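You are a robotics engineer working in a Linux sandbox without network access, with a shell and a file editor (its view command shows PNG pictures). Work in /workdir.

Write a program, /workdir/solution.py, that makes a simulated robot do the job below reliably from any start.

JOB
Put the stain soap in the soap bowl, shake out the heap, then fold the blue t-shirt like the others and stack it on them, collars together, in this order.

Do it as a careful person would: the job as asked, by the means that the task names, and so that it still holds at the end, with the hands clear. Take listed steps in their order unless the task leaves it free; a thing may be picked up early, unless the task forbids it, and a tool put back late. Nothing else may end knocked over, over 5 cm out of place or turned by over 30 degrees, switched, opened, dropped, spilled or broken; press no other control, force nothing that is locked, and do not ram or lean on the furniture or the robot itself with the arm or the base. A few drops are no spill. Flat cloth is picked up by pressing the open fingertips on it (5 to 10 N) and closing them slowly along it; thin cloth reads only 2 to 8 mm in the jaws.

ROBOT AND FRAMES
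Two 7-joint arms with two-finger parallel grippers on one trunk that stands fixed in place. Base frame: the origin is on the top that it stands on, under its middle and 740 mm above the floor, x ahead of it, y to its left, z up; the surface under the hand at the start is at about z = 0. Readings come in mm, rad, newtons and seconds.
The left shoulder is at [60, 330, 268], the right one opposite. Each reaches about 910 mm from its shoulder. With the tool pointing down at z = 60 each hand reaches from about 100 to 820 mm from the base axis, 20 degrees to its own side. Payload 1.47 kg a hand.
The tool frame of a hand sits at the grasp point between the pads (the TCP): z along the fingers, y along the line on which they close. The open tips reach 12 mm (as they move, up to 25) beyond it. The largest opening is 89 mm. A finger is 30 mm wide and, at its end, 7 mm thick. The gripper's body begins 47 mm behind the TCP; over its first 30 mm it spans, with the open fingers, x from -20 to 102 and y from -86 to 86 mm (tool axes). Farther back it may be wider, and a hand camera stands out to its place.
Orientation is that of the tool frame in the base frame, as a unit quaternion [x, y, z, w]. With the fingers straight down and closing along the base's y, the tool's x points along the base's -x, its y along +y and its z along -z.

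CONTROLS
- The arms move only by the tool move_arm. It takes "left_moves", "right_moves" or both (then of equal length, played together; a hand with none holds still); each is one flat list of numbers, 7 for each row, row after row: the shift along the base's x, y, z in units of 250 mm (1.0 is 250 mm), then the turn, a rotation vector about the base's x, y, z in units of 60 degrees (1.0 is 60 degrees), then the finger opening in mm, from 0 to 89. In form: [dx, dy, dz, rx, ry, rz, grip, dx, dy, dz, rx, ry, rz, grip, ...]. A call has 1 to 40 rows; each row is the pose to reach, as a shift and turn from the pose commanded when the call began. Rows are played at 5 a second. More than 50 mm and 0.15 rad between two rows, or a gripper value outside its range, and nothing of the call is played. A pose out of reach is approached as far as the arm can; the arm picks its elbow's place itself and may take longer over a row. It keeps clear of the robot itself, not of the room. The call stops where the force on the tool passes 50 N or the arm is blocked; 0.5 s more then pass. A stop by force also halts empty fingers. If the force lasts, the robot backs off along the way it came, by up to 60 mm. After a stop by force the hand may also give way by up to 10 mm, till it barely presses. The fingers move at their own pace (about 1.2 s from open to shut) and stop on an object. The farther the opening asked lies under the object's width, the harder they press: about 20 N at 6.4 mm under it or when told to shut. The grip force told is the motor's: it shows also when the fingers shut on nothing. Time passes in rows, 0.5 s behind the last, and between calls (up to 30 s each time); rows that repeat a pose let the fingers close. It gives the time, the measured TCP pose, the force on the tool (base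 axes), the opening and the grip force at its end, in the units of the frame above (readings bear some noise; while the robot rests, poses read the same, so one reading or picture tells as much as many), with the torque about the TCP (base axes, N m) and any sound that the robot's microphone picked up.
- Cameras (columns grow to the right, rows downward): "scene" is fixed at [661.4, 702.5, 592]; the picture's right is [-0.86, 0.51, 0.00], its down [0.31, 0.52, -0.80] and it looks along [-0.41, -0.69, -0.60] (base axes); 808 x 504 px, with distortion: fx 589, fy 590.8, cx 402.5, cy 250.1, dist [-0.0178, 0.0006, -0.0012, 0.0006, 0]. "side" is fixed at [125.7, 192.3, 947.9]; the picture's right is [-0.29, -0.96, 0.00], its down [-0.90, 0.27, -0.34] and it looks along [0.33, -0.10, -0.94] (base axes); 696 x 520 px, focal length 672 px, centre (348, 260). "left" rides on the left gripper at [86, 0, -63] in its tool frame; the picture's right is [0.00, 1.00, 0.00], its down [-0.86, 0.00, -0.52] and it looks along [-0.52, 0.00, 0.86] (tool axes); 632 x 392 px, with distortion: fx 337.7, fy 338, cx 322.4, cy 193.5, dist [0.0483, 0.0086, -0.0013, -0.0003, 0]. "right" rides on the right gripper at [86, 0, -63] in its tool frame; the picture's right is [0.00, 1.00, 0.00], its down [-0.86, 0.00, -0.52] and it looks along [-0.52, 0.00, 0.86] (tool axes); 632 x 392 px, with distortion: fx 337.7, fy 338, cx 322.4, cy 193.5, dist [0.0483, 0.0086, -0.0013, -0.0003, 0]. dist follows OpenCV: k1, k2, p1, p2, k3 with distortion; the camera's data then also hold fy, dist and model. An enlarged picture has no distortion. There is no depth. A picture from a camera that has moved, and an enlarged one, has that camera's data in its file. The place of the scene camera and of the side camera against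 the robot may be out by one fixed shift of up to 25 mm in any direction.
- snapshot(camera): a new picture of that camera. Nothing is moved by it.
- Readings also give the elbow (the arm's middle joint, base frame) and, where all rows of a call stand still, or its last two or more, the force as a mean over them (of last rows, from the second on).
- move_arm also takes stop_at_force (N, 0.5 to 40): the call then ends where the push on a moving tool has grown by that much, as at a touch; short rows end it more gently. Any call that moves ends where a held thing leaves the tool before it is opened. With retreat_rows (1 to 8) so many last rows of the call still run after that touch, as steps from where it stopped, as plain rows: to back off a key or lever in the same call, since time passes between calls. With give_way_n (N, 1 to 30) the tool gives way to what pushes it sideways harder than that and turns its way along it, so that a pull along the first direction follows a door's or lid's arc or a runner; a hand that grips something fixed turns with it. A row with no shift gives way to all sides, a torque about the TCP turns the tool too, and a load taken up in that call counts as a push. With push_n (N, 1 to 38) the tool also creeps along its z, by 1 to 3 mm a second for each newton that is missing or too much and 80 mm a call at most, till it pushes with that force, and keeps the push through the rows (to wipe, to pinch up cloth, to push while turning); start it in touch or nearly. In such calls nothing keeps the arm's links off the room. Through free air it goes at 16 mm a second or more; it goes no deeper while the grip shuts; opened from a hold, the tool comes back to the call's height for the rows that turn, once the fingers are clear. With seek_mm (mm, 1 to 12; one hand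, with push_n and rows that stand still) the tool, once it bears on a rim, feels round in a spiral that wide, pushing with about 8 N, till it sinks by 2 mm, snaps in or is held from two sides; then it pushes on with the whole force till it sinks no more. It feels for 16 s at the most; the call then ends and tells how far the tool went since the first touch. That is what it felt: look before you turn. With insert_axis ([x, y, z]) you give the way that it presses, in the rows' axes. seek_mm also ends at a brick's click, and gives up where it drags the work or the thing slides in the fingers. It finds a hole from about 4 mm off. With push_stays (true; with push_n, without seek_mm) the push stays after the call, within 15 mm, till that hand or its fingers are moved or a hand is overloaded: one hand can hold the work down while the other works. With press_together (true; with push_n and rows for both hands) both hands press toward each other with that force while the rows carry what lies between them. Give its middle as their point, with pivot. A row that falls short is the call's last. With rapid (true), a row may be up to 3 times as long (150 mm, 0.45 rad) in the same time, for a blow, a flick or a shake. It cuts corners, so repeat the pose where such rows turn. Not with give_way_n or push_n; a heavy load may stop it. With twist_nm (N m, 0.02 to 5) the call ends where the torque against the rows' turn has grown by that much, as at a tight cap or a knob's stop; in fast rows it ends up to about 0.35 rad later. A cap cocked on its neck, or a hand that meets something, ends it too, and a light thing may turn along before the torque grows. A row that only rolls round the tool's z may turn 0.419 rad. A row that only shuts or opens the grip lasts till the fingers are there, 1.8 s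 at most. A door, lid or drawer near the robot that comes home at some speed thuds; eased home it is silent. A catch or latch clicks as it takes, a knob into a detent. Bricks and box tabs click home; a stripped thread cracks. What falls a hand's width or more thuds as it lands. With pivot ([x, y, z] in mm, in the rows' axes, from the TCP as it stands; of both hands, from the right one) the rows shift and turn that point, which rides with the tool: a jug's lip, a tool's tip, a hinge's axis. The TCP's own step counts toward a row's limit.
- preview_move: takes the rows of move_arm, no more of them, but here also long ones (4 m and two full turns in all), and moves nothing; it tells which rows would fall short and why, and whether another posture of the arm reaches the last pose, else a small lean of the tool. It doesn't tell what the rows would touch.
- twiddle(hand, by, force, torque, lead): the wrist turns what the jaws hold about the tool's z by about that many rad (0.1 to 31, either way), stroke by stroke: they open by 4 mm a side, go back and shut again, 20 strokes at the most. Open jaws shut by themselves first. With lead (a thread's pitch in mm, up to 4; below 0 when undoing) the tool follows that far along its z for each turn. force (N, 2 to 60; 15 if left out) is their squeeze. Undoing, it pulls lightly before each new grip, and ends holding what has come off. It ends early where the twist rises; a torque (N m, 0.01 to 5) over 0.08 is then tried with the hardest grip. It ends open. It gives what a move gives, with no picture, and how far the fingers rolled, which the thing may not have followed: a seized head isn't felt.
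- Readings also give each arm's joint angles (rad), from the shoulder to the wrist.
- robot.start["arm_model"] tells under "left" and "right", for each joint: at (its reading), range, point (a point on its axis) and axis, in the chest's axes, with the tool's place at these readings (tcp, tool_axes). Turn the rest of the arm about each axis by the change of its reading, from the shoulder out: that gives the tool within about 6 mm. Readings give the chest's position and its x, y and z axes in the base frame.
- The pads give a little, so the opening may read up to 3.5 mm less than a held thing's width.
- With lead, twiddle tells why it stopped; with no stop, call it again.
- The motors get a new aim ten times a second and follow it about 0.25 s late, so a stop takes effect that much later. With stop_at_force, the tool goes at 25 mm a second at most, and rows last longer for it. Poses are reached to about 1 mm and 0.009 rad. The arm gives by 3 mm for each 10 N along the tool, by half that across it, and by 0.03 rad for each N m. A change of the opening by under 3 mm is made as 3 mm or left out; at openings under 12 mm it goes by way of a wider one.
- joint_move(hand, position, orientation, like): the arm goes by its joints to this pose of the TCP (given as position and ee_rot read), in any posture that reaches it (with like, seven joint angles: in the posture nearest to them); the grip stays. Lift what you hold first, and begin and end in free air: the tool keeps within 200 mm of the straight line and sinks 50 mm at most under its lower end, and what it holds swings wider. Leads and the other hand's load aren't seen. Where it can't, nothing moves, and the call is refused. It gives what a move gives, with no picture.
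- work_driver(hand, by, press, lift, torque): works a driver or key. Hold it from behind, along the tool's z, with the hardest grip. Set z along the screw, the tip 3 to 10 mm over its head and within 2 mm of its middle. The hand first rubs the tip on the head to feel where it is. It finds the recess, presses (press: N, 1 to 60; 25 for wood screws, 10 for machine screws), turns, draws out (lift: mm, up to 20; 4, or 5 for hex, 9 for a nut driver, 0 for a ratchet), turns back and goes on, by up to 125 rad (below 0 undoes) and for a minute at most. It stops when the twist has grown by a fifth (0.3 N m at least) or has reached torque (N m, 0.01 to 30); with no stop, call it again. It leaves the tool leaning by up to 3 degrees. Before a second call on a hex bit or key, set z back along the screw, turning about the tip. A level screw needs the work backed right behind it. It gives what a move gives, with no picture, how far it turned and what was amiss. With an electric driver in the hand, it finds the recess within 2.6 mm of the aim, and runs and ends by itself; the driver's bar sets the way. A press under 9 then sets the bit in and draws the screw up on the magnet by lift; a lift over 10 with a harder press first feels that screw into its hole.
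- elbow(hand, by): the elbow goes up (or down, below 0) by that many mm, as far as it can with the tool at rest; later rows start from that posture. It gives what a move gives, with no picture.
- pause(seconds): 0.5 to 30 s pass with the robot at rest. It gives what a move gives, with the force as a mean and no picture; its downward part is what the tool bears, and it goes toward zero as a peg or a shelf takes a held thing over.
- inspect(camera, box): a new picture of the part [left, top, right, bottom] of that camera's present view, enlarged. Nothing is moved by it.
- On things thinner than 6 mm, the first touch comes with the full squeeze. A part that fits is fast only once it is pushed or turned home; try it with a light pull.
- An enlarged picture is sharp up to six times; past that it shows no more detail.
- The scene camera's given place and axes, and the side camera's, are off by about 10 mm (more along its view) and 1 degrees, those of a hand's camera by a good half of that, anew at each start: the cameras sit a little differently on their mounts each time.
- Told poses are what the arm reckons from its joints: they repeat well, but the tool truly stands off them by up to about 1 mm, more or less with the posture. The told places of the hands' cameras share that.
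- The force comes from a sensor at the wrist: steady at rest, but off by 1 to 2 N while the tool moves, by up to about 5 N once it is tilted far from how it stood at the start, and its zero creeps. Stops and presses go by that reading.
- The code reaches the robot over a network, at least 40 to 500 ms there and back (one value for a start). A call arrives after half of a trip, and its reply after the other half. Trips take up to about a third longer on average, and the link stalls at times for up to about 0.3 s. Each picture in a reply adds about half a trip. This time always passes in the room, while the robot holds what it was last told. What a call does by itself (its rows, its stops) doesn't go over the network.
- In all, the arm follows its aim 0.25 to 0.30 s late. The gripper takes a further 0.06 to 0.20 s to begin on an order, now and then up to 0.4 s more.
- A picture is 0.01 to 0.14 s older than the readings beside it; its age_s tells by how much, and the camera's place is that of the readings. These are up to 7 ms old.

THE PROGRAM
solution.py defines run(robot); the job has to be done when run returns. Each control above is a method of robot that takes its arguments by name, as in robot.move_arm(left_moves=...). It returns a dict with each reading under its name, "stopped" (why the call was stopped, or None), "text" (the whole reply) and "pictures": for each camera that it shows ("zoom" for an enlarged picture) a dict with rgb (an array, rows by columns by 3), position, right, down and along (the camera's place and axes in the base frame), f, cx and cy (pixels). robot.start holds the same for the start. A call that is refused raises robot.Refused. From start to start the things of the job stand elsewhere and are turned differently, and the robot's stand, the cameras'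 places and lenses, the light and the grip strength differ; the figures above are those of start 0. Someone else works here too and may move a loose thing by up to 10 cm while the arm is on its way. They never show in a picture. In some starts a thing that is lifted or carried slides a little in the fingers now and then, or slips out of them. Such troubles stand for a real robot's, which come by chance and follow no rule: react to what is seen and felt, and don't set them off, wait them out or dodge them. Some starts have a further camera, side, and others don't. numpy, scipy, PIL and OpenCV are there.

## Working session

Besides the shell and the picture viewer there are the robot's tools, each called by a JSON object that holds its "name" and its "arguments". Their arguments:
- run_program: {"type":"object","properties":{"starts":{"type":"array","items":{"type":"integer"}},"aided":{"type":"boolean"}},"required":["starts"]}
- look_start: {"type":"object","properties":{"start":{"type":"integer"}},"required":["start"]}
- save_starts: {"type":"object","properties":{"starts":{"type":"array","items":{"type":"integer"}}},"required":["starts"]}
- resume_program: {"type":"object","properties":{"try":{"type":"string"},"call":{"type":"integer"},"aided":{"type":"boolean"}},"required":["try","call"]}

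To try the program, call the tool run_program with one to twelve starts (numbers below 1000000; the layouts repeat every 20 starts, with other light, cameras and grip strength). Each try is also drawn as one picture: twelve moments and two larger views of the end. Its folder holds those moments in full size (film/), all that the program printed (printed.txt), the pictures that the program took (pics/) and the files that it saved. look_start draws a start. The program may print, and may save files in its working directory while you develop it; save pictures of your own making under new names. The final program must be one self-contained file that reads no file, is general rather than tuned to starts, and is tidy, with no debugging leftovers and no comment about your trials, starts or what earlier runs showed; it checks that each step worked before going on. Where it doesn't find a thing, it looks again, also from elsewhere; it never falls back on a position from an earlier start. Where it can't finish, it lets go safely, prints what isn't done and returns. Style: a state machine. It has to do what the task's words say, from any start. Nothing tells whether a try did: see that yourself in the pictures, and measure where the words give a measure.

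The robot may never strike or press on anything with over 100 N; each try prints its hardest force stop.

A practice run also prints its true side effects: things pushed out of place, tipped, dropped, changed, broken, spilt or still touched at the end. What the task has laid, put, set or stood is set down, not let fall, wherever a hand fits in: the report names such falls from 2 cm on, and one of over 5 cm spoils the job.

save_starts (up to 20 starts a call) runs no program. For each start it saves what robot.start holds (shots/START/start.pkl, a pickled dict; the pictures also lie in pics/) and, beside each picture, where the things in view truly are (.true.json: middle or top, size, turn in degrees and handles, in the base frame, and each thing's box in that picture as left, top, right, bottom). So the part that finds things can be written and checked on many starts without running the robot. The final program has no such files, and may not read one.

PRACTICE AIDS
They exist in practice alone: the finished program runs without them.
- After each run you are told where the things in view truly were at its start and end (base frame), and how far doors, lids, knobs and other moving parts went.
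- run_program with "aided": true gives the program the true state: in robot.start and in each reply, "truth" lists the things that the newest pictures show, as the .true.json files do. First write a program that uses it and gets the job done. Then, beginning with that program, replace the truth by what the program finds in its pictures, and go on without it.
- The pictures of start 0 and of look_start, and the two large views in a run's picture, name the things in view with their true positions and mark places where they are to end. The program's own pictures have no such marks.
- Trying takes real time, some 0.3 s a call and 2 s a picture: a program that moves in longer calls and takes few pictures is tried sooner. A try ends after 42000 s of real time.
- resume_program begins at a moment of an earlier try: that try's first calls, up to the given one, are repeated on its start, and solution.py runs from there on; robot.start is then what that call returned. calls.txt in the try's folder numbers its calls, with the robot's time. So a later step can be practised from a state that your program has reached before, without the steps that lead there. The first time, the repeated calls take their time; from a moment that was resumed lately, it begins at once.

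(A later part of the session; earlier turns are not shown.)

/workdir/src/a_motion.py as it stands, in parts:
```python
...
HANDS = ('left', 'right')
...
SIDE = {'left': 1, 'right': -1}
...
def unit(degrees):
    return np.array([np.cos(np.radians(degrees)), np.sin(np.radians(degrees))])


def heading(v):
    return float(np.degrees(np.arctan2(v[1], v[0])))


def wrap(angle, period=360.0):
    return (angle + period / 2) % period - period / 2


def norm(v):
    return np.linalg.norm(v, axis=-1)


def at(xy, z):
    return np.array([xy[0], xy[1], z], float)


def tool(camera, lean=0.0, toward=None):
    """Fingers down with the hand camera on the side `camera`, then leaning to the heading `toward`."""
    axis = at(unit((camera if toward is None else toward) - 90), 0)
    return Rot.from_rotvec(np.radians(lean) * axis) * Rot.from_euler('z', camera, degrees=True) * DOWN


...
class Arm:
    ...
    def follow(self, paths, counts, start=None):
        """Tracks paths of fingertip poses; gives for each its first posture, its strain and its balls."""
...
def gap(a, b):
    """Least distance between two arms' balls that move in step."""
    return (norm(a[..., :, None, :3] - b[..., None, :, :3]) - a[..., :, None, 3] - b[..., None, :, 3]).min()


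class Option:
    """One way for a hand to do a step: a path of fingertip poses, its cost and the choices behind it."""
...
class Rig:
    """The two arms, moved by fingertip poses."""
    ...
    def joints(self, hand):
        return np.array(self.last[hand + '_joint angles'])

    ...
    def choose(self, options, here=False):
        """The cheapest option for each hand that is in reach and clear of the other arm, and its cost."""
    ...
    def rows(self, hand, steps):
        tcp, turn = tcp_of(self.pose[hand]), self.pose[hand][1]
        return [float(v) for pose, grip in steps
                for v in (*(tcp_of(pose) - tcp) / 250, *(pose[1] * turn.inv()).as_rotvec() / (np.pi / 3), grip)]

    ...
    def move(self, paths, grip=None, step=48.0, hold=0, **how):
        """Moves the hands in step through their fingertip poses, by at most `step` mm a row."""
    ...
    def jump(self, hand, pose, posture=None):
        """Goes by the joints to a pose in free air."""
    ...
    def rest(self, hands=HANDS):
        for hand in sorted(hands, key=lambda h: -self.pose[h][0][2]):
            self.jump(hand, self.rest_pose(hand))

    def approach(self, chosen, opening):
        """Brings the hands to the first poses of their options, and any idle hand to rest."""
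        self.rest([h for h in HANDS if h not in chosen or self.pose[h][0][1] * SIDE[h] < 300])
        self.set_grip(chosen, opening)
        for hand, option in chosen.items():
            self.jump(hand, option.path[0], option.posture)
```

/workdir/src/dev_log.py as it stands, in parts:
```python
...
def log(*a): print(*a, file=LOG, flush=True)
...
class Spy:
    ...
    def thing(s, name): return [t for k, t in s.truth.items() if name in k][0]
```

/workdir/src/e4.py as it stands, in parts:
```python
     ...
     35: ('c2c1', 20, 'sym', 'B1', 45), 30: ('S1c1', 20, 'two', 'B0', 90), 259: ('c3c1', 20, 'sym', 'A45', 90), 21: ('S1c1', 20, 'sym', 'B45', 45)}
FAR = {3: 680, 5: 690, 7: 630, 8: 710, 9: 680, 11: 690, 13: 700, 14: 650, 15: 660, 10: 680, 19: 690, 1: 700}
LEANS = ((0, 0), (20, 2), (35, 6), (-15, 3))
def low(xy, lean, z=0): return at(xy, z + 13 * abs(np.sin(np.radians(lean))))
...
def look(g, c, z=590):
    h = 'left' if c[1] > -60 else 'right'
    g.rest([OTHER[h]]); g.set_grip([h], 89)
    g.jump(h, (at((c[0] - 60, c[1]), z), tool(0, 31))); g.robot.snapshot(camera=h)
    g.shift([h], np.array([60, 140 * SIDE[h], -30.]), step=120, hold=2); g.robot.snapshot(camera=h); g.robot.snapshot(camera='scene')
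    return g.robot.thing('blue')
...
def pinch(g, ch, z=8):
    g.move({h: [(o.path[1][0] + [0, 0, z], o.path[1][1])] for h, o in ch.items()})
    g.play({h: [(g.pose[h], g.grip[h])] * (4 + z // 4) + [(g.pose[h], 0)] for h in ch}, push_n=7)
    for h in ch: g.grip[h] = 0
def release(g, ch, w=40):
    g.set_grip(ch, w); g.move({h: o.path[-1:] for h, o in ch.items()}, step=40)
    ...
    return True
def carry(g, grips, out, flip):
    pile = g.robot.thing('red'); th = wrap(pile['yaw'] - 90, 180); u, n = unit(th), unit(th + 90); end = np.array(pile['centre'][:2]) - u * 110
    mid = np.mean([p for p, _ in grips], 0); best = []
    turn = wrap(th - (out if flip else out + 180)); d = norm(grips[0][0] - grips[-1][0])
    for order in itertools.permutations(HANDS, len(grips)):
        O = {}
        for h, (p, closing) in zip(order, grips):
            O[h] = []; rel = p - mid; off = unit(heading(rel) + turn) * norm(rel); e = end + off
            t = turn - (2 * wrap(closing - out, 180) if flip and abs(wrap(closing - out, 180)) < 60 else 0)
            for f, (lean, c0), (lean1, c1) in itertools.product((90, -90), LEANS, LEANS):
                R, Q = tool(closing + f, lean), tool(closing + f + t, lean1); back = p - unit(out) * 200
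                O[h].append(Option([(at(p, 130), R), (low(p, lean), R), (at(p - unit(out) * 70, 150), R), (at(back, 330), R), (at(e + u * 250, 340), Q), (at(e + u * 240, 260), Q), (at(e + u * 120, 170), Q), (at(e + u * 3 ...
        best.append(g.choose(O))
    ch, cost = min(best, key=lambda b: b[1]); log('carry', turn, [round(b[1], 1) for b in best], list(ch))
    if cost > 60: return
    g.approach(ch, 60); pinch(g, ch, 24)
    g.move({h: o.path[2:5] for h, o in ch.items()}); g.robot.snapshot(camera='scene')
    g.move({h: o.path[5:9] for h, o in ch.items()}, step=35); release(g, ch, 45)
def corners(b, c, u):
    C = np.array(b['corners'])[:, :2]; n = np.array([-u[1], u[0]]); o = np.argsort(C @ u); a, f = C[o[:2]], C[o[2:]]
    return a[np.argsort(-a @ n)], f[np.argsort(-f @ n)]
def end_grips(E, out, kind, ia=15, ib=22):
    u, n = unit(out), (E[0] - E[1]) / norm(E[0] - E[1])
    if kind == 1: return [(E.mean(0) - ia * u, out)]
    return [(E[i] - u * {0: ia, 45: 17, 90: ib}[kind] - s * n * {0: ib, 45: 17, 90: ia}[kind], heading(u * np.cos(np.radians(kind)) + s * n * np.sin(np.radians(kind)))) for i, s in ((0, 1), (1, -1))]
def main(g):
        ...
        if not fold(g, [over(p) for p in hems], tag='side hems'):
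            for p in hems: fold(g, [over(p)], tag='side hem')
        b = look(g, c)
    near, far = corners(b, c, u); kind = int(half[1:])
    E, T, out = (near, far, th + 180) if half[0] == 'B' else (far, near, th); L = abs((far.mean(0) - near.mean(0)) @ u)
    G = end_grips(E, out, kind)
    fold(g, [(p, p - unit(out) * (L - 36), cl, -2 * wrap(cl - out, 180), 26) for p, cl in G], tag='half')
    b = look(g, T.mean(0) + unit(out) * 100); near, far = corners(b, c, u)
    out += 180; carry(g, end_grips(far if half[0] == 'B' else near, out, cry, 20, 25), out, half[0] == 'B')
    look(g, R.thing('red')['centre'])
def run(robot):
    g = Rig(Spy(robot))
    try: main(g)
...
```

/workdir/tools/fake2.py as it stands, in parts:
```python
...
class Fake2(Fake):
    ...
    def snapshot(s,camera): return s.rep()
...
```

```bash
cd /workdir; python3 - <<'E'
s=open('src/e4.py').read()
a=s.index('def carry'); b=s.index('def corners')
s=s[:a]+'''def carry(g, grips, out, flip, side=False):
    pile = g.robot.thing('red'); th = wrap(pile['yaw'] - 90, 180); pc = np.array(pile['centre'][:2])
    turn = wrap(th - (out if flip else out + 180)); u = unit(th + 90 * side); end = pc - u * (92 if side else 105)
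    if side: out = out + 90 * (-1 if flip else 1)
    mid = np.mean([p for p, _ in grips], 0); best = []
    for order in itertools.permutations(HANDS, len(grips)):
        O = {}
        for h, (p, closing) in zip(order, grips):
            O[h] = []; rel = p - mid; off = unit(heading(rel) + turn) * norm(rel); e = end + off; base = g.arms[h].base
            t = turn - (2 * wrap(closing - out, 180) if flip and abs(wrap(closing - out, 180)) < 60 else 0)
            def air(xy, z, cam, more=0): return at(xy, z), tool(cam, np.clip((norm(xy - base) - 600) / 4.2, 0, 75) + more, heading(xy - base))
            for f, (lean, c0), more, far in itertools.product((90, -90), LEANS, (0, 12), (240, 200, 160)):
                R = tool(closing + f, lean); c1 = closing + f + t; back = p - unit(out) * 170
                if side: via = [(at(p - unit(out) * 20, 90), R), air(p, 150, closing + f), air(e + u * 270, 160, c1), air(e + u * 200, 160, c1), air(e + u * 110, 130, c1), air(e + u * 30, 85, c1)]
                else: via = [(at(p - unit(out) * 70, 150), R), air(back, 330, closing + f), air(e + u * far, 335, c1, more), air(e + u * (far - 10), 260, c1, more), air(e + u * far / 2, 170, c1, more), air(e + u * 30, 85, c1, more)]
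                O[h].append(Option([(at(p, 130), R), (low(p, lean), R)] + via + [air(e, 58, c1, more), air(e - u * 10, 160, c1, more)], c0 + more / 6 + (240 - far) / 4))
        best.append(g.choose(O))
    ch, cost = min(best, key=lambda b: b[1]); log('carry', turn, [round(b[1], 1) for b in best], list(ch))
    if cost > 80: return
    g.approach(ch, 65); pinch(g, ch, 24)
    g.move({h: o.path[2:5] for h, o in ch.items()}); g.robot.snapshot(camera='scene')
    g.move({h: o.path[5:9] for h, o in ch.items()}, step=35); release(g, ch, 45)
'''+s[b:]
s=s.replace("g.jump(h, (at((c[0] - 60, c[1]), z)","g.jump(h, (at((np.clip(c[0] - 60, 300, 400), c[1]), z)").replace("z=590","z=570")
s=s.replace("""    out += 180; carry(g, end_grips(far if half[0] == 'B' else near, out, cry, 20, 25), out, half[0] == 'B')
""","""    out += 180
    if cry == 2: carry(g, end_grips(np.array([near[1], far[1]]), th - 90, 1, 22), out, False, True)
    else: carry(g, end_grips(far if half[0] == 'B' else near, out, cry, 20, 25), out, half[0] == 'B')
""")
a=s.index('V = {'); b=s.index('FAR =')
s=s[:a]+'''V = {23: ('S1c1', 15, 'two', 'B45', 1), 25: ('S1c1', 26, 'sym', 'A45', 45), 27: ('c3c1', 15, 'two', 'A0', 90), 28: ('c3c1', 26, 'sym', 'A45', 2),
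     29: ('S1c0', 15, 'sym', 'B0', 45), 31: ('S1c0', 26, 'two', 'A1', 2), 33: ('c3c0', 20, 'sym', 'A1', 1), 34: ('c2c1', 20, 'two', 'B45', 1),
     35: ('c2c1', 20, 'sym', 'B1', 45), 30: ('S1c1', 20, 'two', 'B0', 90), 259: ('c3c1', 20, 'sym', 'A45', 90), 21: ('S1c1', 20, 'sym', 'B45', 45)}
'''+s[b:]
open('src/e4.py','w').write(s)
E
cat src/a_motion.py src/dev_log.py src/e4.py > solution.py; timeout 500 python3 /tmp/t.py 2>&1 | sed 's/np.float64//g' | cut -c1-170
```

```text
start 23 ('S1c1', 15, 'two', 'B45', 1)
   soap right 0.0
   place 120 [ 250. -170.] 10
   spread [(8.7)] {'left': [281, 0, 0, 58, -24], 'right': [331, 0, -15, 58, -24]}
   span 455.04153718290837
   place 1046 [ 210. -150.] 15
   spread [(19.0)] {'left': [-78, 0, 0, 58, 3], 'right': [-78, 0, -15, 58, 3]}
   fold side [(1.8), (2.9)] ['left', 'right']
   fold side [(13.3), (412.1)] ['left', 'right']
   fold half [(5.1), (639.5)] ['left', 'right']
   carry -8.0 [(459.6), (0.0)] ['right']
  sim 274 cpu 1
start 25 ('S1c1', 26, 'sym', 'A45', 45)
   soap right 0.0
   place 80 [ 250. -130.] 10
   spread [(9.7)] {'left': [271, 0, 0, 58, -14], 'right': [321, 0, -15, 58, -14]}
   span 455.02418454955443
   place 389 [ 210. -110.] 15
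   spread [(17.0)] {'left': [-78, 0, 0, 58, 3], 'right': [-258, 0, -15, 58, 3]}
   fold side sleeve [(0.0), (2.0)] ['left']
   fold side sleeve [(207.2), (0.0)] ['right']
   fold side hems [(94.4), (101.5)] ['left', 'right']
   fold side hem [(1.7), (0.6)] ['right']
   fold side hem [(0.0), (3.2)] ['left']
   fold half [(5.2), (417.4)] ['left', 'right']
   carry 9.0 [(19.9), (1576.1)] ['left', 'right']
  sim 305 cpu 2
start 27 ('c3c1', 15, 'two', 'A0', 90)
   soap right 0.5531492605805397
   place 120 [210. -80.] 15
   spread [(8.9)] {'left': [320, 0, 0, 58, -33], 'right': [320, 0, -15, 40, 12]}
   span 455.02483067130356
   place 1603 [170. -30.] 15
   spread [(10.1)] {'left': [-73, 0, -15, 58, -2], 'right': [-253, 0, -15, 58, -2]}
   fold side [(13.0), (3.0)] ['right', 'left']
   fold side [(0.0), (5.6)] ['left', 'right']
   fold half [(9.2), (257.4)] ['left', 'right']
   carry 6.0 [(15.7), (1011.5)] ['left', 'right']
   near 57 0 15.0 (np.int64(24), np.int64(24))
   near 57 1 14.0 (np.int64(24), np.int64(24))
   near 57 2 14.0 (np.int64(24), np.int64(24))
   near 58 0 14.0 (np.int64(24), np.int64(24))
   near 58 1 14.0 (np.int64(24), np.int64(24))
   near 58 2 14.0 (np.int64(24), np.int64(24))
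   near 58 3 14.0 (np.int64(24), np.int64(24))
   near 58 4 14.0 (np.int64(24), np.int64(24))
   near 58 5 14.0 (np.int64(24), np.int64(24))
   near 58 6 14.0 (np.int64(24), np.int64(24))
   near 58 7 14.0 (np.int64(24), np.int64(24))
   near 58 8 14.0 (np.int64(24), np.int64(24))
   near 58 9 14.0 (np.int64(24), np.int64(24))
   near 58 10 14.0 (np.int64(24), np.int64(24))
   near 59 0 14.0 (np.int64(24), np.int64(24))
   near 59 1 15.0 (np.int64(24), np.int64(24))
   near 59 2 15.0 (np.int64(24), np.int64(24))
   near 59 3 15.0 (np.int64(24), np.int64(24))
   near 59 4 12.0 (np.int64(24), np.int64(24))
   near 59 5 10.0 (np.int64(24), np.int64(24))
   near 59 6 9.0 (np.int64(24), np.int64(24))
   near 59 7 8.0 (np.int64(24), np.int64(24))
   near 59 8 8.0 (np.int64(24), np.int64(24))
   near 59 9 15.0 (np.int64(24), np.int64(24))
   near 59 10 23.0 (np.int64(24), np.int64(24))
  sim 279 cpu 2
start 28 ('c3c1', 26, 'sym', 'A45', 2)
   soap right 0.0
   place 65 [ 240. -120.] 10
   spread [(10.3)] {'left': [312, 0, 0, 40, -30], 'right': [312, 0, -15, 40, 15]}
   span 455.11730351683053
   place 68 [220. -90.] 15
   spread [(9.5)] {'left': [-78, 0, 0, 58, 3], 'right': [-258, 0, -15, 58, 3]}
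   fold side sleeve [(0.0), (2.0)] ['left']
   fold side sleeve [(140.3), (0.0)] ['right']
   fold side hems [(92.9), (129.4)] ['left', 'right']
   fold side hem [(1.9), (0.4)] ['right']
   fold side hem [(0.0), (3.5)] ['left']
   fold half [(4.6), (488.5)] ['left', 'right']
   carry -27.0 [(1077.6), (1.3)] ['right']
  sim 294 cpu 2
start 29 ('S1c0', 15, 'sym', 'B0', 45)
   soap right 0.0
   place 774 [270.  10.] -15
   spread [(7.5)] {'left': [92, 0, 0, 58, -1], 'right': [322, 0, -15, 40, -1]}
   span 455.04018800397006
   place 717 [ 210. -110.] 15
   spread [(16.5)] {'left': [257, 0, 0, 58, 28], 'right': [77, 0, -15, 58, 28]}
   fold side sleeve [(0.0), (2.0)] ['left']
   fold side sleeve [(208.8), (0.0)] ['right']
   fold side hems [(94.4), (101.5)] ['left', 'right']
   fold side hem [(1.7), (0.6)] ['right']
   fold side hem [(0.0), (3.2)] ['left']
   fold half [(28.1), (277.7)] ['left', 'right']
   carry -33.0 [(24.7), (886.5)] ['left', 'right']
  sim 306 cpu 2
start 31 ('S1c0', 26, 'two', 'A1', 2)
   soap right 2.4193150997161865
   place 43 [250. -70.] 5
   spread [(10.3)] {'left': [263, 20, 0, 58, 28], 'right': [313, 0, -15, 40, 28]}
   near 14 2 25.0 (np.int64(31), np.int64(24))
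   near 14 3 16.0 (np.int64(31), np.int64(24))
   near 14 4 10.0 (np.int64(31), np.int64(24))
   near 14 5 6.0 (np.int64(31), np.int64(24))
   near 14 6 4.0 (np.int64(31), np.int64(24))
   near 14 7 3.0 (np.int64(31), np.int64(24))
   span 455.05174105580846
   place 77 [200. -60.] 15
   spread [(8.7)] {'left': [-83, 0, 0, 40, 8], 'right': [-263, 0, -15, 58, 8]}
   fold side [(4.0), (2.2)] ['right', 'left']
   fold side [(0.5), (17.1)] ['left', 'right']
   fold half [(0.0), (2.0)] ['left']
   carry -3.0 [(976.2), (1.3)] ['right']
  sim 265 cpu 1
start 33 ('c3c0', 20, 'sym', 'A1', 1)
   soap right 0.0
   place 65 [ 240. -120.] 10
   spread [(12.6)] {'left': [166, 0, 0, 58, 13], 'right': [346, 0, -15, 40, -32]}
   near 14 6 25.0 (np.int64(24), np.int64(23))
   near 14 7 22.0 (np.int64(24), np.int64(23))
   span 455.03510028900035
   place 114 [210. -80.] 15
   spread [(9.9)] {'left': [-78, 0, 0, 40, 3], 'right': [-258, 0, -15, 58, 3]}
   fold side sleeve [(0.0), (2.0)] ['left']
   fold side sleeve [(214.1), (0.0)] ['right']
   fold side hems [(94.2), (125.9)] ['left', 'right']
   fold side hem [(2.0), (0.4)] ['right']
   fold side hem [(0.0), (3.5)] ['left']
   fold half [(0.0), (2.0)] ['left']
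   carry -20.0 [(543.9), (1.9)] ['right']
  sim 293 cpu 2
start 34 ('c2c1', 20, 'two', 'B45', 1)
   soap right 1.1504502323916095
   place 190 [ 230. -110.] 15
   spread [(10.0)] {'left': [238, 0, 0, 40, 1], 'right': [318, 0, -15, 58, 1]}
   span 455.0179432889907
   place 1728 [190. -80.] 15
   spread [(14.9)] {'left': [-73, 0, 0, 40, -2], 'right': [-253, 0, -15, 58, -2]}
   fold side [(4.0), (3.5)] ['right', 'left']
   fold side [(0.0), (21.6)] ['left', 'right']
   fold half [(6.8), (333.4)] ['left', 'right']
   carry -25.0 [(64.1), (0.0)] ['right']
  sim 271 cpu 1
start 35 ('c2c1', 20, 'sym', 'B1', 45)
   soap right 1.991060752657603
   place 79 [260.   0.] -5
   spread [(9.1)] {'left': [85, 0, 0, 58, -45], 'right': [345, 0, -15, 40, 0]}
   near 14 3 17.0 (np.int64(27), np.int64(24))
   near 14 4 12.0 (np.int64(27), np.int64(24))
   near 14 5 10.0 (np.int64(27), np.int64(24))
   near 14 6 11.0 (np.int64(27), np.int64(24))
   near 14 7 17.0 (np.int64(27), np.int64(24))
   span 455.0625072870612
   place 1723 [ 200. -110.] 15
   spread [(19.5)] {'left': [267, 0, 0, 40, 18], 'right': [87, 0, -15, 58, 18]}
   fold side sleeve [(0.0), (2.0)] ['left']
   fold side sleeve [(169.3), (0.0)] ['right']
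   fold side hems [(95.7), (101.2)] ['left', 'right']
   fold side hem [(1.8), (0.6)] ['right']
   fold side hem [(0.0), (4.5)] ['left']
   fold half [(0.0), (2.0)] ['left']
   carry 1.0 [(9.5), (1270.2)] ['left', 'right']
  sim 298 cpu 2
start 30 ('S1c1', 20, 'two', 'B0', 90)
   soap right 0.0
   place 144 [250. -50.] 15
   spread [(7.3)] {'left': [89, 0, 0, 40, -7], 'right': [139, 0, 0, 58, -7]}
   span 455.05677618972214
   place 61 [190. -40.] 15
   spread [(10.3)] {'left': [-73, 0, -15, 58, -2], 'right': [-253, 0, -15, 58, -2]}
   fold side [(7.7), (3.0)] ['right', 'left']
   fold side [(0.0), (10.4)] ['left', 'right']
   fold half [(15.7), (306.2)] ['left', 'right']
   carry -7.0 [(8.4), (684.4)] ['left', 'right']
   near 57 0 8.0 (np.int64(27), np.int64(24))
   near 57 1 8.0 (np.int64(27), np.int64(24))
   near 57 2 8.0 (np.int64(27), np.int64(24))
   near 58 0 8.0 (np.int64(27), np.int64(24))
   near 58 1 8.0 (np.int64(27), np.int64(24))
   near 58 2 8.0 (np.int64(27), np.int64(24))
   near 58 3 8.0 (np.int64(27), np.int64(24))
   near 58 4 8.0 (np.int64(27), np.int64(24))
   near 58 5 8.0 (np.int64(27), np.int64(24))
   near 58 6 8.0 (np.int64(27), np.int64(24))
   near 58 7 8.0 (np.int64(27), np.int64(24))
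   near 58 8 8.0 (np.int64(27), np.int64(24))
   near 58 9 8.0 (np.int64(27), np.int64(24))
   near 58 10 8.0 (np.int64(27), np.int64(24))
   near 59 0 8.0 (np.int64(27), np.int64(24))
   near 59 1 8.0 (np.int64(27), np.int64(24))
   near 59 2 8.0 (np.int64(27), np.int64(24))
   near 59 3 8.0 (np.int64(27), np.int64(24))
   near 59 4 8.0 (np.int64(27), np.int64(24))
   near 59 5 8.0 (np.int64(27), np.int64(24))
   near 59 6 8.0 (np.int64(27), np.int64(24))
   near 59 7 8.0 (np.int64(27), np.int64(24))
   near 59 8 8.0 (np.int64(27), np.int64(24))
   near 59 9 15.0 (np.int64(27), np.int64(24))
   near 59 10 23.0 (np.int64(27), np.int64(24))
  sim 278 cpu 2
start 259 ('c3c1', 20, 'sym', 'A45', 90)
   soap left 4.1441982347233335
   place 25 [250.   0.] 0
   spread [(11.6), (54.3)] {'left': [338, 0, 0, 58, -66], 'right': [338, 0, 0, 58, -66]}
   span 455.0512318496391
   place 51 [200. -40.] 15
   spread [(9.3)] {'left': [-88, 0, 0, 40, 13], 'right': [-268, 0, -15, 58, 13]}
   fold side sleeve [(0.0), (4.9)] ['left']
   fold side sleeve [(6.0), (0.0)] ['right']
   fold side hems [(95.2), (116.3)] ['left', 'right']
   fold side hem [(2.0), (2.3)] ['left']
   fold side hem [(0.0), (3.5)] ['left']
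   fold half [(3.5), (322.9)] ['left', 'right']
   carry -28.0 [(18.5), (877.9)] ['left', 'right']
   near 71 0 8.0 (np.int64(27), np.int64(24))
   near 71 1 8.0 (np.int64(27), np.int64(24))
   near 71 2 8.0 (np.int64(27), np.int64(24))
   near 72 0 8.0 (np.int64(27), np.int64(24))
   near 72 1 8.0 (np.int64(27), np.int64(24))
   near 72 2 8.0 (np.int64(27), np.int64(24))
   near 72 3 8.0 (np.int64(27), np.int64(24))
   near 72 4 8.0 (np.int64(27), np.int64(24))
   near 72 5 8.0 (np.int64(27), np.int64(24))
   near 72 6 8.0 (np.int64(27), np.int64(24))
   near 72 7 8.0 (np.int64(27), np.int64(24))
   near 72 8 8.0 (np.int64(27), np.int64(24))
   near 72 9 8.0 (np.int64(27), np.int64(24))
   near 72 10 8.0 (np.int64(27), np.int64(24))
   near 73 0 8.0 (np.int64(27), np.int64(24))
   near 73 1 8.0 (np.int64(27), np.int64(24))
   near 73 2 8.0 (np.int64(27), np.int64(24))
   near 73 3 8.0 (np.int64(27), np.int64(24))
   near 73 4 8.0 (np.int64(27), np.int64(24))
   near 73 5 8.0 (np.int64(27), np.int64(24))
   near 73 6 8.0 (np.int64(27), np.int64(24))
   near 73 7 8.0 (np.int64(27), np.int64(24))
   near 73 8 8.0 (np.int64(27), np.int64(24))
   near 73 9 14.0 (np.int64(27), np.int64(24))
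   near 73 10 21.0 (np.int64(27), np.int64(24))
  sim 302 cpu 2
start 21 ('S1c1', 20, 'sym', 'B45', 45)
   soap left 2.4301824320686936
   place 160 [270. 230.] -5
   spread [(239.9), (342.0)] {'left': [118, -15, 0, 58, -56], 'right': [348, 35, 0, 58, -56]}
   TROUBLE no plan
trouble no plan
  sim 67 cpu 1
```

```bash
cd /workdir; cat > src/e5.py <<'E'
def run(robot):
    g = Rig(Spy(robot)); g.rest()
    for cl, cr, dx, ll in ((0, 0, 0, 0), (90, -90, 0, 0), (45, -45, 0, 0), (90, -90, 1, 0), (0, 0, 1, 0)):
        def pose(h, d): return (np.array([430 - dx * SIDE[h] * d * .35, SIDE[h] * d * (.35 if dx else .5), 180.]), tool(cl if h == 'left' else cr))
        for h in HANDS: g.jump(h, pose(h, 360))
        ds = list(range(340, 40, -10))
        L = g.robot.r.preview_move(**{h + '_moves': g.rows(h, [(pose(h, d), 45) for d in ds]) for h in HANDS})
        B = [g.arms[h].follow([[pose(h, d) for d in [360] + ds]], [1] * len(ds), g.joints(h))[2][0] for h in HANDS]
        log(cl, cr, dx, L.keys(), L['text']); log([(i + 1, d, round(gap(B[0][i + 1], B[1][i + 1]))) for i, d in enumerate(ds) if d < 260])
    L = g.robot.r.preview_move(left_moves=g.rows('left', [((np.array([400, 100, 300.]), tool(0)), 45), ((np.array([1000, 100, 300.]), tool(0)), 45), ((np.array([400, 100, 300.]), tool(0)), 45)])); log(L['text'])
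    L = g.robot.r.preview_move(left_moves=g.rows('left', [((np.array([400, 200, 300.]), tool(0)), 45)])); log(L['text'])
E
cat src/a_motion.py src/dev_log.py src/e5.py > solution.py
```

```text
(no output)
```

{"name": "run_program", "arguments": {"starts": [19], "aided": true}}

```text
start 19: the program ran to its end; ended at 31 s after 19 calls; force stops 0; side effects: none; picture: runs/007_start19/film.png
truly, at the start (base frame, mm): stain soap middle [493.0, -156.0, 13.0], turned 89.0 degrees; bowl top [220.0, 365.0, 5.0], turned -169.0 degrees; blue painting t-shirt middle [496.0, 17.0, 35.0], its own corners (two of the hem, then the upper outer ends) [[576.0, 25.0, 2.0], [504.0, -4.0, 1.0], [465.0, 113.0, 1.0], [566.0, -46.0, 3.0]], the middle of its top edge [397.0, 56.0, 2.0], 17% lying open; soap bowl middle [220.0, 365.0, 18.0], turned -169.0 degrees; folded red t-shirt middle [509.0, -409.0, 31.0], turned 77.0 degrees; folded yellow t-shirt middle [503.0, -397.0, 10.0], turned 76.0 degrees
truly, at the end (base frame, mm): stain soap middle [493.0, -156.0, 13.0], turned 89.0 degrees; bowl top [220.0, 365.0, 5.0], turned -169.0 degrees; blue painting t-shirt middle [496.0, 17.0, 35.0], its own corners (two of the hem, then the upper outer ends) [[576.0, 25.0, 2.0], [504.0, -4.0, 1.0], [465.0, 113.0, 1.0], [566.0, -46.0, 3.0]], the middle of its top edge [397.0, 56.0, 2.0], 17% lying open; soap bowl middle [220.0, 365.0, 18.0], turned -169.0 degrees; folded red t-shirt middle [509.0, -409.0, 31.0], turned 77.0 degrees; folded yellow t-shirt middle [503.0, -397.0, 10.0], turned 76.0 degrees; watercolour parts board middle [520.0, -72.0, -178.0], turned -90.0 degrees; black pan rack middle [643.0, 43.0, -170.0], turned -90.0 degrees; black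 pan rack middle [643.0, -322.0, -170.0], turned -90.0 degrees
```

```bash
cd /workdir; grep -v joint_move runs/007_start19/log.txt | cut -c1-900
```

```text
0 0 0 dict_keys(['stopped', 'text', 'every row is in reach', 'truth', 'pictures']) every row is in reach
[(10, 250, 114), (11, 240, 104), (12, 230, 94), (13, 220, 84), (14, 210, 74), (15, 200, 64), (16, 190, 54), (17, 180, 44), (18, 170, 34), (19, 160, 24), (20, 150, 14), (21, 140, 4), (22, 130, -6), (23, 120, -16), (24, 110, -26), (25, 100, -36), (26, 90, -46), (27, 80, -48), (28, 70, -38), (29, 60, -40), (30, 50, -50)]
90 -90 0 dict_keys(['stopped', 'text', 'every row is in reach', 'truth', 'pictures']) every row is in reach
[(10, 250, 150), (11, 240, 140), (12, 230, 130), (13, 220, 120), (14, 210, 110), (15, 200, 100), (16, 190, 90), (17, 180, 80), (18, 170, 70), (19, 160, 60), (20, 150, 50), (21, 140, 40), (22, 130, 30), (23, 120, 20), (24, 110, 10), (25, 100, 0), (26, 90, -10), (27, 80, -20), (28, 70, -30), (29, 60, -40), (30, 50, -50)]
45 -45 0 dict_keys(['stopped', 'text', 'every row is in reach', 'truth', 'pictures']) every row is in reach
[(10, 250, 139), (11, 240, 129), (12, 230, 119), (13, 220, 109), (14, 210, 99), (15, 200, 89), (16, 190, 79), (17, 180, 69), (18, 170, 59), (19, 160, 49), (20, 150, 39), (21, 140, 29), (22, 130, 19), (23, 120, 9), (24, 110, -1), (25, 100, -11), (26, 90, -21), (27, 80, -31), (28, 70, -41), (29, 60, -51), (30, 50, -50)]
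90 -90 1 dict_keys(['stopped', 'text', 'left hand would fall short', 'truth', 'pictures']) left hand would fall short: row 27 (row 27: the arm would meet the other arm; short by 4.0 mm and 0.0 rad; another posture of the arm reaches the last pose)
[(10, 250, 141), (11, 240, 133), (12, 230, 125), (13, 220, 116), (14, 210, 108), (15, 200, 98), (16, 190, 88), (17, 180, 78), (18, 170, 68), (19, 160, 58), (20, 150, 48), (21, 140, 39), (22, 130, 29), (23, 120, 19), (24, 110, 9), (25, 100, -1), (26, 90, -11), (27, 80, -21), (28, 70, -31), (29, 60, -41), (30, 50, -51)]
0 0 1 dict_keys(['stopped', 'text', 'left hand would fall short', 'truth', 'pictures']) left hand would fall short: row 27 (row 27: the arm would meet the other arm; short by 4.0 mm and 0.0 rad; another posture of the arm reaches the last pose)
[(10, 250, 111), (11, 240, 101), (12, 230, 91), (13, 220, 82), (14, 210, 72), (15, 200, 63), (16, 190, 54), (17, 180, 44), (18, 170, 35), (19, 160, 26), (20, 150, 17), (21, 140, 9), (22, 130, 1), (23, 120, -5), (24, 110, -11), (25, 100, -14), (26, 90, -15), (27, 80, -21), (28, 70, -31), (29, 60, -41), (30, 50, -51)]
left hand would fall short: row 2, 3 (row 2: the arm is stretched; short by 332.0 mm and 0.0 rad; another posture of the arm reaches the last pose)
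every row is in reach
```

```bash
cd /workdir; sed -i "s/ 21: ('S1c1'/ 26: ('S1c1'/; s/19: 690, 1: 700/19: 690, 6: 690/" src/e4.py; cat src/a_motion.py src/dev_log.py src/e4.py > solution.py; timeout 500 python3 /tmp/t.py 26 2>&1 | sed 's/np.float64//g' | cut -c1-170
```

```text
start 26 ('S1c1', 20, 'sym', 'B45', 45)
   soap right 0.0
   place 404 [270.  70.] -20
   spread [(9.9), (114.8)] {'left': [108, 0, 0, 58, -61], 'right': [338, 20, 0, 40, -61]}
   span 455.0429126831909
   place 53 [200. -50.] 15
   spread [(8.4)] {'left': [252, 0, 0, 40, 33], 'right': [72, 0, -15, 58, 33]}
   fold side sleeve [(0.0), (2.1)] ['left']
   fold side sleeve [(8.2), (0.0)] ['right']
   fold side hems [(95.2), (117.7)] ['left', 'right']
   fold side hem [(1.9), (2.5)] ['left']
   fold side hem [(0.0), (3.5)] ['left']
   fold half [(7.5), (464.4)] ['left', 'right']
   carry -26.0 [(12.8), (572.1)] ['left', 'right']
  sim 306 cpu 2
```

{"name": "run_program", "arguments": {"starts": [23,25,26,27,28,29,30,31,33,34,35,259], "aided": true}}

```text
start 23: the program ran to its end; ended at 301 s after 150 calls; force stops 0; side effects: none; picture: runs/008_start23/film.png
truly, at the start (base frame, mm): stain soap middle [445.0, -253.0, 13.0], turned -134.0 degrees; bowl top [241.0, 172.0, 5.0], turned 150.0 degrees; blue painting t-shirt middle [516.0, -133.0, 35.0], its own corners (two of the hem, then the upper outer ends) [[597.0, -136.0, 2.0], [521.0, -155.0, 1.0], [499.0, -34.0, 1.0], [578.0, -205.0, 3.0]], the middle of its top edge [423.0, -81.0, 2.0], 17% lying open; soap bowl middle [241.0, 172.0, 18.0], turned 150.0 degrees
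truly, at the end (base frame, mm): stain soap middle [241.0, 172.0, 18.0], turned -134.0 degrees; bowl top [241.0, 172.0, 5.0], turned 150.0 degrees; blue painting t-shirt middle [576.0, -465.0, 43.0], its own corners (two of the hem, then the upper outer ends) [[536.0, -548.0, 63.0], [520.0, -423.0, 87.0], [657.0, -438.0, 22.0], [705.0, -402.0, 12.0]], the middle of its top edge [625.0, -321.0, 2.0], 35% lying open; small canvas middle [380.0, 570.0, 129.0], turned -3.0 degrees; soap bowl middle [241.0, 172.0, 18.0], turned 150.0 degrees

start 25: the program ran to its end; ended at 323 s after 173 calls; force stops 0; side effects: none; picture: runs/008_start25/film.png
truly, at the start (base frame, mm): stain soap middle [449.0, -253.0, 13.0], turned 117.0 degrees; bowl top [249.0, 212.0, 5.0], turned -178.0 degrees; blue painting t-shirt middle [508.0, -43.0, 35.0], its own corners (two of the hem, then the upper outer ends) [[586.0, -60.0, 2.0], [509.0, -66.0, 1.0], [507.0, 57.0, 1.0], [555.0, -125.0, 3.0]], the middle of its top edge [425.0, 24.0, 2.0], 17% lying open; soap bowl middle [249.0, 212.0, 18.0], turned -178.0 degrees; folded red t-shirt middle [491.0, -531.0, 31.0], turned 114.0 degrees; folded yellow t-shirt middle [483.0, -530.0, 10.0], turned 112.0 degrees
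truly, at the end (base frame, mm): stain soap middle [250.0, 212.0, 18.0], turned 116.0 degrees; bowl top [249.0, 212.0, 5.0], turned -178.0 degrees; blue painting t-shirt middle [469.0, -549.0, 57.0], its own corners (two of the hem, then the upper outer ends) [[430.0, -589.0, 48.0], [399.0, -541.0, 47.0], [483.0, -571.0, 48.0], [542.0, -595.0, 50.0]], the middle of its top edge [355.0, -563.0, 48.0], 25% lying open; small canvas middle [380.0, 570.0, 129.0], turned -3.0 degrees; soap bowl middle [249.0, 212.0, 18.0], turned -178.0 degrees

start 26: the program ran to its end; ended at 319 s after 174 calls; force stops 0; side effects: none; picture: runs/008_start26/film.png
truly, at the start (base frame, mm): stain soap middle [440.0, -188.0, 13.0], turned 51.0 degrees; bowl top [228.0, 275.0, 5.0], turned 160.0 degrees; blue painting t-shirt middle [574.0, 91.0, 35.0], its own corners (two of the hem, then the upper outer ends) [[655.0, 96.0, 2.0], [582.0, 69.0, 1.0], [546.0, 187.0, 1.0], [643.0, 25.0, 3.0]], the middle of its top edge [476.0, 131.0, 2.0], 17% lying open; soap bowl middle [228.0, 275.0, 18.0], turned 160.0 degrees; folded red t-shirt middle [479.0, -396.0, 31.0], turned 79.0 degrees; folded yellow t-shirt middle [474.0, -383.0, 10.0], turned 78.0 degrees; small canvas middle [380.0, 670.0, 129.0], turned -3.0 degrees
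truly, at the end (base frame, mm): stain soap middle [229.0, 276.0, 18.0], turned 51.0 degrees; bowl top [228.0, 275.0, 5.0], turned 160.0 degrees; blue painting t-shirt middle [540.0, -365.0, 40.0], its own corners (two of the hem, then the upper outer ends) [[387.0, -442.0, 48.0], [374.0, -302.0, 62.0], [656.0, -297.0, 7.0], [665.0, -392.0, 1.0]], the middle of its top edge [630.0, -271.0, 2.0], 40% lying open; soap bowl middle [228.0, 275.0, 18.0], turned 160.0 degrees; small canvas middle [380.0, 670.0, 129.0], turned -3.0 degrees

start 27: the program ran to its end; ended at 52 s after 29 calls; force stops 0; side effects: none; picture: runs/008_start27/film.png
truly, at the start (base frame, mm): stain soap middle [443.0, -216.0, 13.0], turned 117.0 degrees; bowl top [218.0, 321.0, 5.0], turned -169.0 degrees; blue painting t-shirt middle [453.0, -10.0, 35.0], its own corners (two of the hem, then the upper outer ends) [[531.0, -29.0, 2.0], [453.0, -33.0, 1.0], [454.0, 90.0, 1.0], [499.0, -92.0, 3.0]], the middle of its top edge [371.0, 59.0, 2.0], 17% lying open; soap bowl middle [218.0, 321.0, 18.0], turned -169.0 degrees
truly, at the end (base frame, mm): stain soap middle [219.0, 322.0, 18.0], turned 162.0 degrees; bowl top [218.0, 321.0, 5.0], turned -169.0 degrees; blue painting t-shirt middle [453.0, -10.0, 35.0], its own corners (two of the hem, then the upper outer ends) [[531.0, -29.0, 2.0], [453.0, -33.0, 1.0], [454.0, 90.0, 1.0], [499.0, -92.0, 3.0]], the middle of its top edge [371.0, 59.0, 2.0], 17% lying open; soap bowl middle [218.0, 321.0, 18.0], turned -169.0 degrees; small canvas middle [330.0, 620.0, 129.0], turned -3.0 degrees
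trouble it found no way there; nothing moved

start 28: the program ran to its end; ended at 359 s after 185 calls; force stops 0; side effects: none; picture: runs/008_start28/film.png
truly, at the start (base frame, mm): stain soap middle [459.0, -254.0, 13.0], turned -157.0 degrees; bowl top [259.0, 236.0, 5.0], turned 166.0 degrees; blue painting t-shirt middle [543.0, -20.0, 35.0], its own corners (two of the hem, then the upper outer ends) [[619.0, -50.0, 2.0], [541.0, -43.0, 1.0], [559.0, 79.0, 1.0], [578.0, -108.0, 3.0]], the middle of its top edge [472.0, 59.0, 2.0], 17% lying open; soap bowl middle [259.0, 236.0, 18.0], turned 166.0 degrees; folded red t-shirt middle [479.0, -518.0, 31.0], turned 78.0 degrees; folded yellow t-shirt middle [474.0, -506.0, 10.0], turned 76.0 degrees
truly, at the end (base frame, mm): stain soap middle [260.0, 236.0, 18.0], turned -157.0 degrees; bowl top [259.0, 236.0, 5.0], turned 166.0 degrees; blue painting t-shirt middle [482.0, -531.0, 55.0], its own corners (two of the hem, then the upper outer ends) [[397.0, -583.0, 43.0], [422.0, -345.0, 2.0], [483.0, -538.0, 48.0], [516.0, -620.0, 58.0]], the middle of its top edge [377.0, -526.0, 65.0], 29% lying open; small canvas middle [380.0, 570.0, 129.0], turned -3.0 degrees; soap bowl middle [259.0, 236.0, 18.0], turned 166.0 degrees

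start 29: the program ran to its end; ended at 293 s after 162 calls; force stops 0; side effects: none; picture: runs/008_start29/film.png
truly, at the start (base frame, mm): stain soap middle [472.0, -263.0, 13.0], turned 5.0 degrees; bowl top [210.0, 205.0, 5.0], turned -166.0 degrees; blue painting t-shirt middle [544.0, -21.0, 35.0], its own corners (two of the hem, then the upper outer ends) [[623.0, -37.0, 2.0], [545.0, -44.0, 1.0], [542.0, 79.0, 1.0], [593.0, -102.0, 3.0]], the middle of its top edge [460.0, 45.0, 2.0], 17% lying open; folded red t-shirt middle [479.0, -444.0, 31.0], turned 72.0 degrees; folded yellow t-shirt middle [474.0, -437.0, 10.0], turned 71.0 degrees; soap bowl middle [210.0, 205.0, 18.0], turned -166.0 degrees
truly, at the end (base frame, mm): stain soap middle [211.0, 205.0, 18.0], turned 5.0 degrees; bowl top [210.0, 205.0, 5.0], turned -166.0 degrees; blue painting t-shirt middle [503.0, -427.0, 48.0], its own corners (two of the hem, then the upper outer ends) [[465.0, -370.0, 52.0], [564.0, -351.0, 34.0], [486.0, -387.0, 49.0], [438.0, -549.0, 2.0]], the middle of its top edge [361.0, -394.0, 32.0], 36% lying open; small canvas middle [380.0, 570.0, 129.0], turned -3.0 degrees; soap bowl middle [210.0, 205.0, 18.0], turned -166.0 degrees

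start 30: the program ran to its end; ended at 238 s after 128 calls; force stops 0; side effects: none; picture: runs/008_start30/film.png
truly, at the start (base frame, mm): stain soap middle [500.0, -140.0, 13.0], turned 157.0 degrees; bowl top [217.0, 288.0, 5.0], turned -156.0 degrees; blue painting t-shirt middle [549.0, 62.0, 35.0], its own corners (two of the hem, then the upper outer ends) [[628.0, 42.0, 2.0], [549.0, 39.0, 1.0], [553.0, 162.0, 1.0], [594.0, -22.0, 3.0]], the middle of its top edge [469.0, 131.0, 2.0], 17% lying open; soap bowl middle [217.0, 288.0, 18.0], turned -156.0 degrees; folded red t-shirt middle [486.0, -386.0, 31.0], turned 98.0 degrees
truly, at the end (base frame, mm): stain soap middle [217.0, 289.0, 18.0], turned 157.0 degrees; bowl top [217.0, 288.0, 5.0], turned -156.0 degrees; blue painting t-shirt middle [390.0, 11.0, 8.0], its own corners (two of the hem, then the upper outer ends) [[175.0, -94.0, 9.0], [195.0, -12.0, 47.0], [518.0, -12.0, 8.0], [474.0, 55.0, 14.0]], the middle of its top edge [596.0, 95.0, 2.0], 49% lying open; folded red t-shirt middle [486.0, -386.0, 31.0], turned 98.0 degrees; soap bowl middle [217.0, 288.0, 18.0], turned -156.0 degrees; folded yellow t-shirt middle [476.0, -389.0, 10.0], turned 96.0 degrees
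trouble it found no way there; nothing moved

start 31: the program ran to its end; ended at 276 s after 166 calls; force stops 0; side effects: none; picture: runs/008_start31/film.png
truly, at the start (base frame, mm): stain soap middle [499.0, -306.0, 13.0], turned -162.0 degrees; bowl top [263.0, 270.0, 5.0], turned -171.0 degrees; blue painting t-shirt middle [486.0, -85.0, 35.0], its own corners (two of the hem, then the upper outer ends) [[561.0, -114.0, 2.0], [483.0, -108.0, 1.0], [500.0, 14.0, 1.0], [521.0, -173.0, 3.0]], the middle of its top edge [414.0, -7.0, 2.0], 18% lying open; soap bowl middle [263.0, 270.0, 18.0], turned -171.0 degrees; folded red t-shirt middle [513.0, -505.0, 31.0], turned 102.0 degrees; folded yellow t-shirt middle [503.0, -508.0, 10.0], turned 101.0 degrees
truly, at the end (base frame, mm): stain soap middle [265.0, 271.0, 18.0], turned -167.0 degrees; bowl top [263.0, 270.0, 5.0], turned -171.0 degrees; blue painting t-shirt middle [528.0, -534.0, 58.0], its own corners (two of the hem, then the upper outer ends) [[435.0, -566.0, 54.0], [371.0, -499.0, 30.0], [560.0, -590.0, 63.0], [608.0, -566.0, 50.0]], the middle of its top edge [419.0, -560.0, 72.0], 25% lying open; small canvas middle [380.0, 570.0, 129.0], turned -3.0 degrees; soap bowl middle [263.0, 270.0, 18.0], turned -171.0 degrees

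start 33: the program ran to its end; ended at 392 s after 193 calls; force stops 0; side effects: none; picture: runs/008_start33/film.png
truly, at the start (base frame, mm): stain soap middle [479.0, -313.0, 13.0], turned 31.0 degrees; bowl top [200.0, 226.0, 5.0], turned 170.0 degrees; blue painting t-shirt middle [492.0, -61.0, 35.0], its own corners (two of the hem, then the upper outer ends) [[571.0, -44.0, 2.0], [503.0, -82.0, 1.0], [450.0, 29.0, 1.0], [570.0, -115.0, 3.0]], the middle of its top edge [389.0, -36.0, 2.0], 17% lying open; soap bowl middle [200.0, 226.0, 18.0], turned 170.0 degrees; folded red t-shirt middle [476.0, -527.0, 31.0], turned 85.0 degrees; folded yellow t-shirt middle [470.0, -518.0, 10.0], turned 83.0 degrees
truly, at the end (base frame, mm): stain soap middle [203.0, 226.0, 18.0], turned 31.0 degrees; bowl top [200.0, 226.0, 5.0], turned 170.0 degrees; blue painting t-shirt middle [469.0, -534.0, 60.0], its own corners (two of the hem, then the upper outer ends) [[344.0, -578.0, 54.0], [394.0, -488.0, 55.0], [480.0, -579.0, 60.0], [505.0, -548.0, 46.0]], the middle of its top edge [342.0, -501.0, 65.0], 24% lying open; small canvas middle [380.0, 570.0, 129.0], turned -3.0 degrees; soap bowl middle [200.0, 226.0, 18.0], turned 170.0 degrees

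start 34: the program ran to its end; ended at 152 s after 84 calls; force stops 0; side effects: none; picture: runs/008_start34/film.png
truly, at the start (base frame, mm): stain soap middle [407.0, -235.0, 13.0], turned -127.0 degrees; bowl top [195.0, 224.0, 5.0], turned -163.0 degrees; blue painting t-shirt middle [443.0, 1.0, 35.0], its own corners (two of the hem, then the upper outer ends) [[521.0, -20.0, 2.0], [443.0, -23.0, 1.0], [448.0, 101.0, 1.0], [487.0, -83.0, 3.0]], the middle of its top edge [364.0, 71.0, 2.0], 17% lying open; soap bowl middle [195.0, 224.0, 18.0], turned -163.0 degrees; folded red t-shirt middle [439.0, -479.0, 31.0], turned 80.0 degrees; folded yellow t-shirt middle [433.0, -466.0, 10.0], turned 78.0 degrees
truly, at the end (base frame, mm): stain soap middle [196.0, 224.0, 18.0], turned -172.0 degrees; bowl top [195.0, 224.0, 5.0], turned -163.0 degrees; blue painting t-shirt middle [332.0, -52.0, 15.0], its own corners (two of the hem, then the upper outer ends) [[334.0, -135.0, 2.0], [532.0, -24.0, 9.0], [283.0, 176.0, 10.0], [263.0, -152.0, 45.0]], the middle of its top edge [411.0, -43.0, 18.0], 37% lying open; folded red t-shirt middle [439.0, -479.0, 31.0], turned 80.0 degrees; folded yellow t-shirt middle [433.0, -466.0, 10.0], turned 78.0 degrees

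start 35: the program ran to its end; ended at 363 s after 199 calls; force stops 0; side effects: none; picture: runs/008_start35/film.png
truly, at the start (base frame, mm): stain soap middle [501.0, -285.0, 13.0], turned -142.0 degrees; bowl top [159.0, 183.0, 5.0], turned 176.0 degrees; blue painting t-shirt middle [523.0, -45.0, 35.0], its own corners (two of the hem, then the upper outer ends) [[602.0, -30.0, 2.0], [533.0, -66.0, 1.0], [483.0, 46.0, 1.0], [599.0, -101.0, 3.0]], the middle of its top edge [421.0, -17.0, 2.0], 17% lying open; folded red t-shirt middle [509.0, -480.0, 31.0], turned 106.0 degrees; folded yellow t-shirt middle [500.0, -484.0, 10.0], turned 104.0 degrees; soap bowl middle [159.0, 183.0, 18.0], turned 176.0 degrees
truly, at the end (base frame, mm): stain soap middle [160.0, 184.0, 18.0], turned -158.0 degrees; bowl top [159.0, 183.0, 5.0], turned 176.0 degrees; blue painting t-shirt middle [521.0, -30.0, 17.0], its own corners (two of the hem, then the upper outer ends) [[550.0, -26.0, 14.0], [542.0, -20.0, 30.0], [563.0, -4.0, 14.0], [567.0, -48.0, 13.0]], the middle of its top edge [638.0, -1.0, 2.0], 23% lying open; small canvas middle [380.0, 570.0, 129.0], turned -3.0 degrees; soap bowl middle [159.0, 183.0, 18.0], turned 176.0 degrees

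start 259: the program ran to its end; ended at 263 s after 158 calls; force stops 0; side effects: none; picture: runs/008_start259/film.png
truly, at the start (base frame, mm): stain soap middle [493.0, -156.0, 13.0], turned 89.0 degrees; bowl top [220.0, 365.0, 5.0], turned -169.0 degrees; blue painting t-shirt middle [496.0, 18.0, 35.0], its own corners (two of the hem, then the upper outer ends) [[576.0, 25.0, 2.0], [504.0, -4.0, 1.0], [465.0, 113.0, 1.0], [566.0, -46.0, 3.0]], the middle of its top edge [397.0, 56.0, 2.0], 17% lying open; soap bowl middle [220.0, 365.0, 18.0], turned -169.0 degrees
truly, at the end (base frame, mm): stain soap middle [221.0, 365.0, 18.0], turned 44.0 degrees; bowl top [220.0, 365.0, 5.0], turned -169.0 degrees; blue painting t-shirt middle [296.0, -26.0, 14.0], its own corners (two of the hem, then the upper outer ends) [[212.0, -93.0, 17.0], [208.0, -36.0, 7.0], [254.0, 121.0, 6.0], [378.0, -135.0, 1.0]], the middle of its top edge [178.0, -62.0, 5.0], 29% lying open; soap bowl middle [220.0, 365.0, 18.0], turned -169.0 degrees; folded red t-shirt middle [509.0, -408.0, 31.0], turned 77.0 degrees; folded yellow t-shirt middle [503.0, -397.0, 10.0], turned 76.0 degrees
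trouble it found no way there; nothing moved
```

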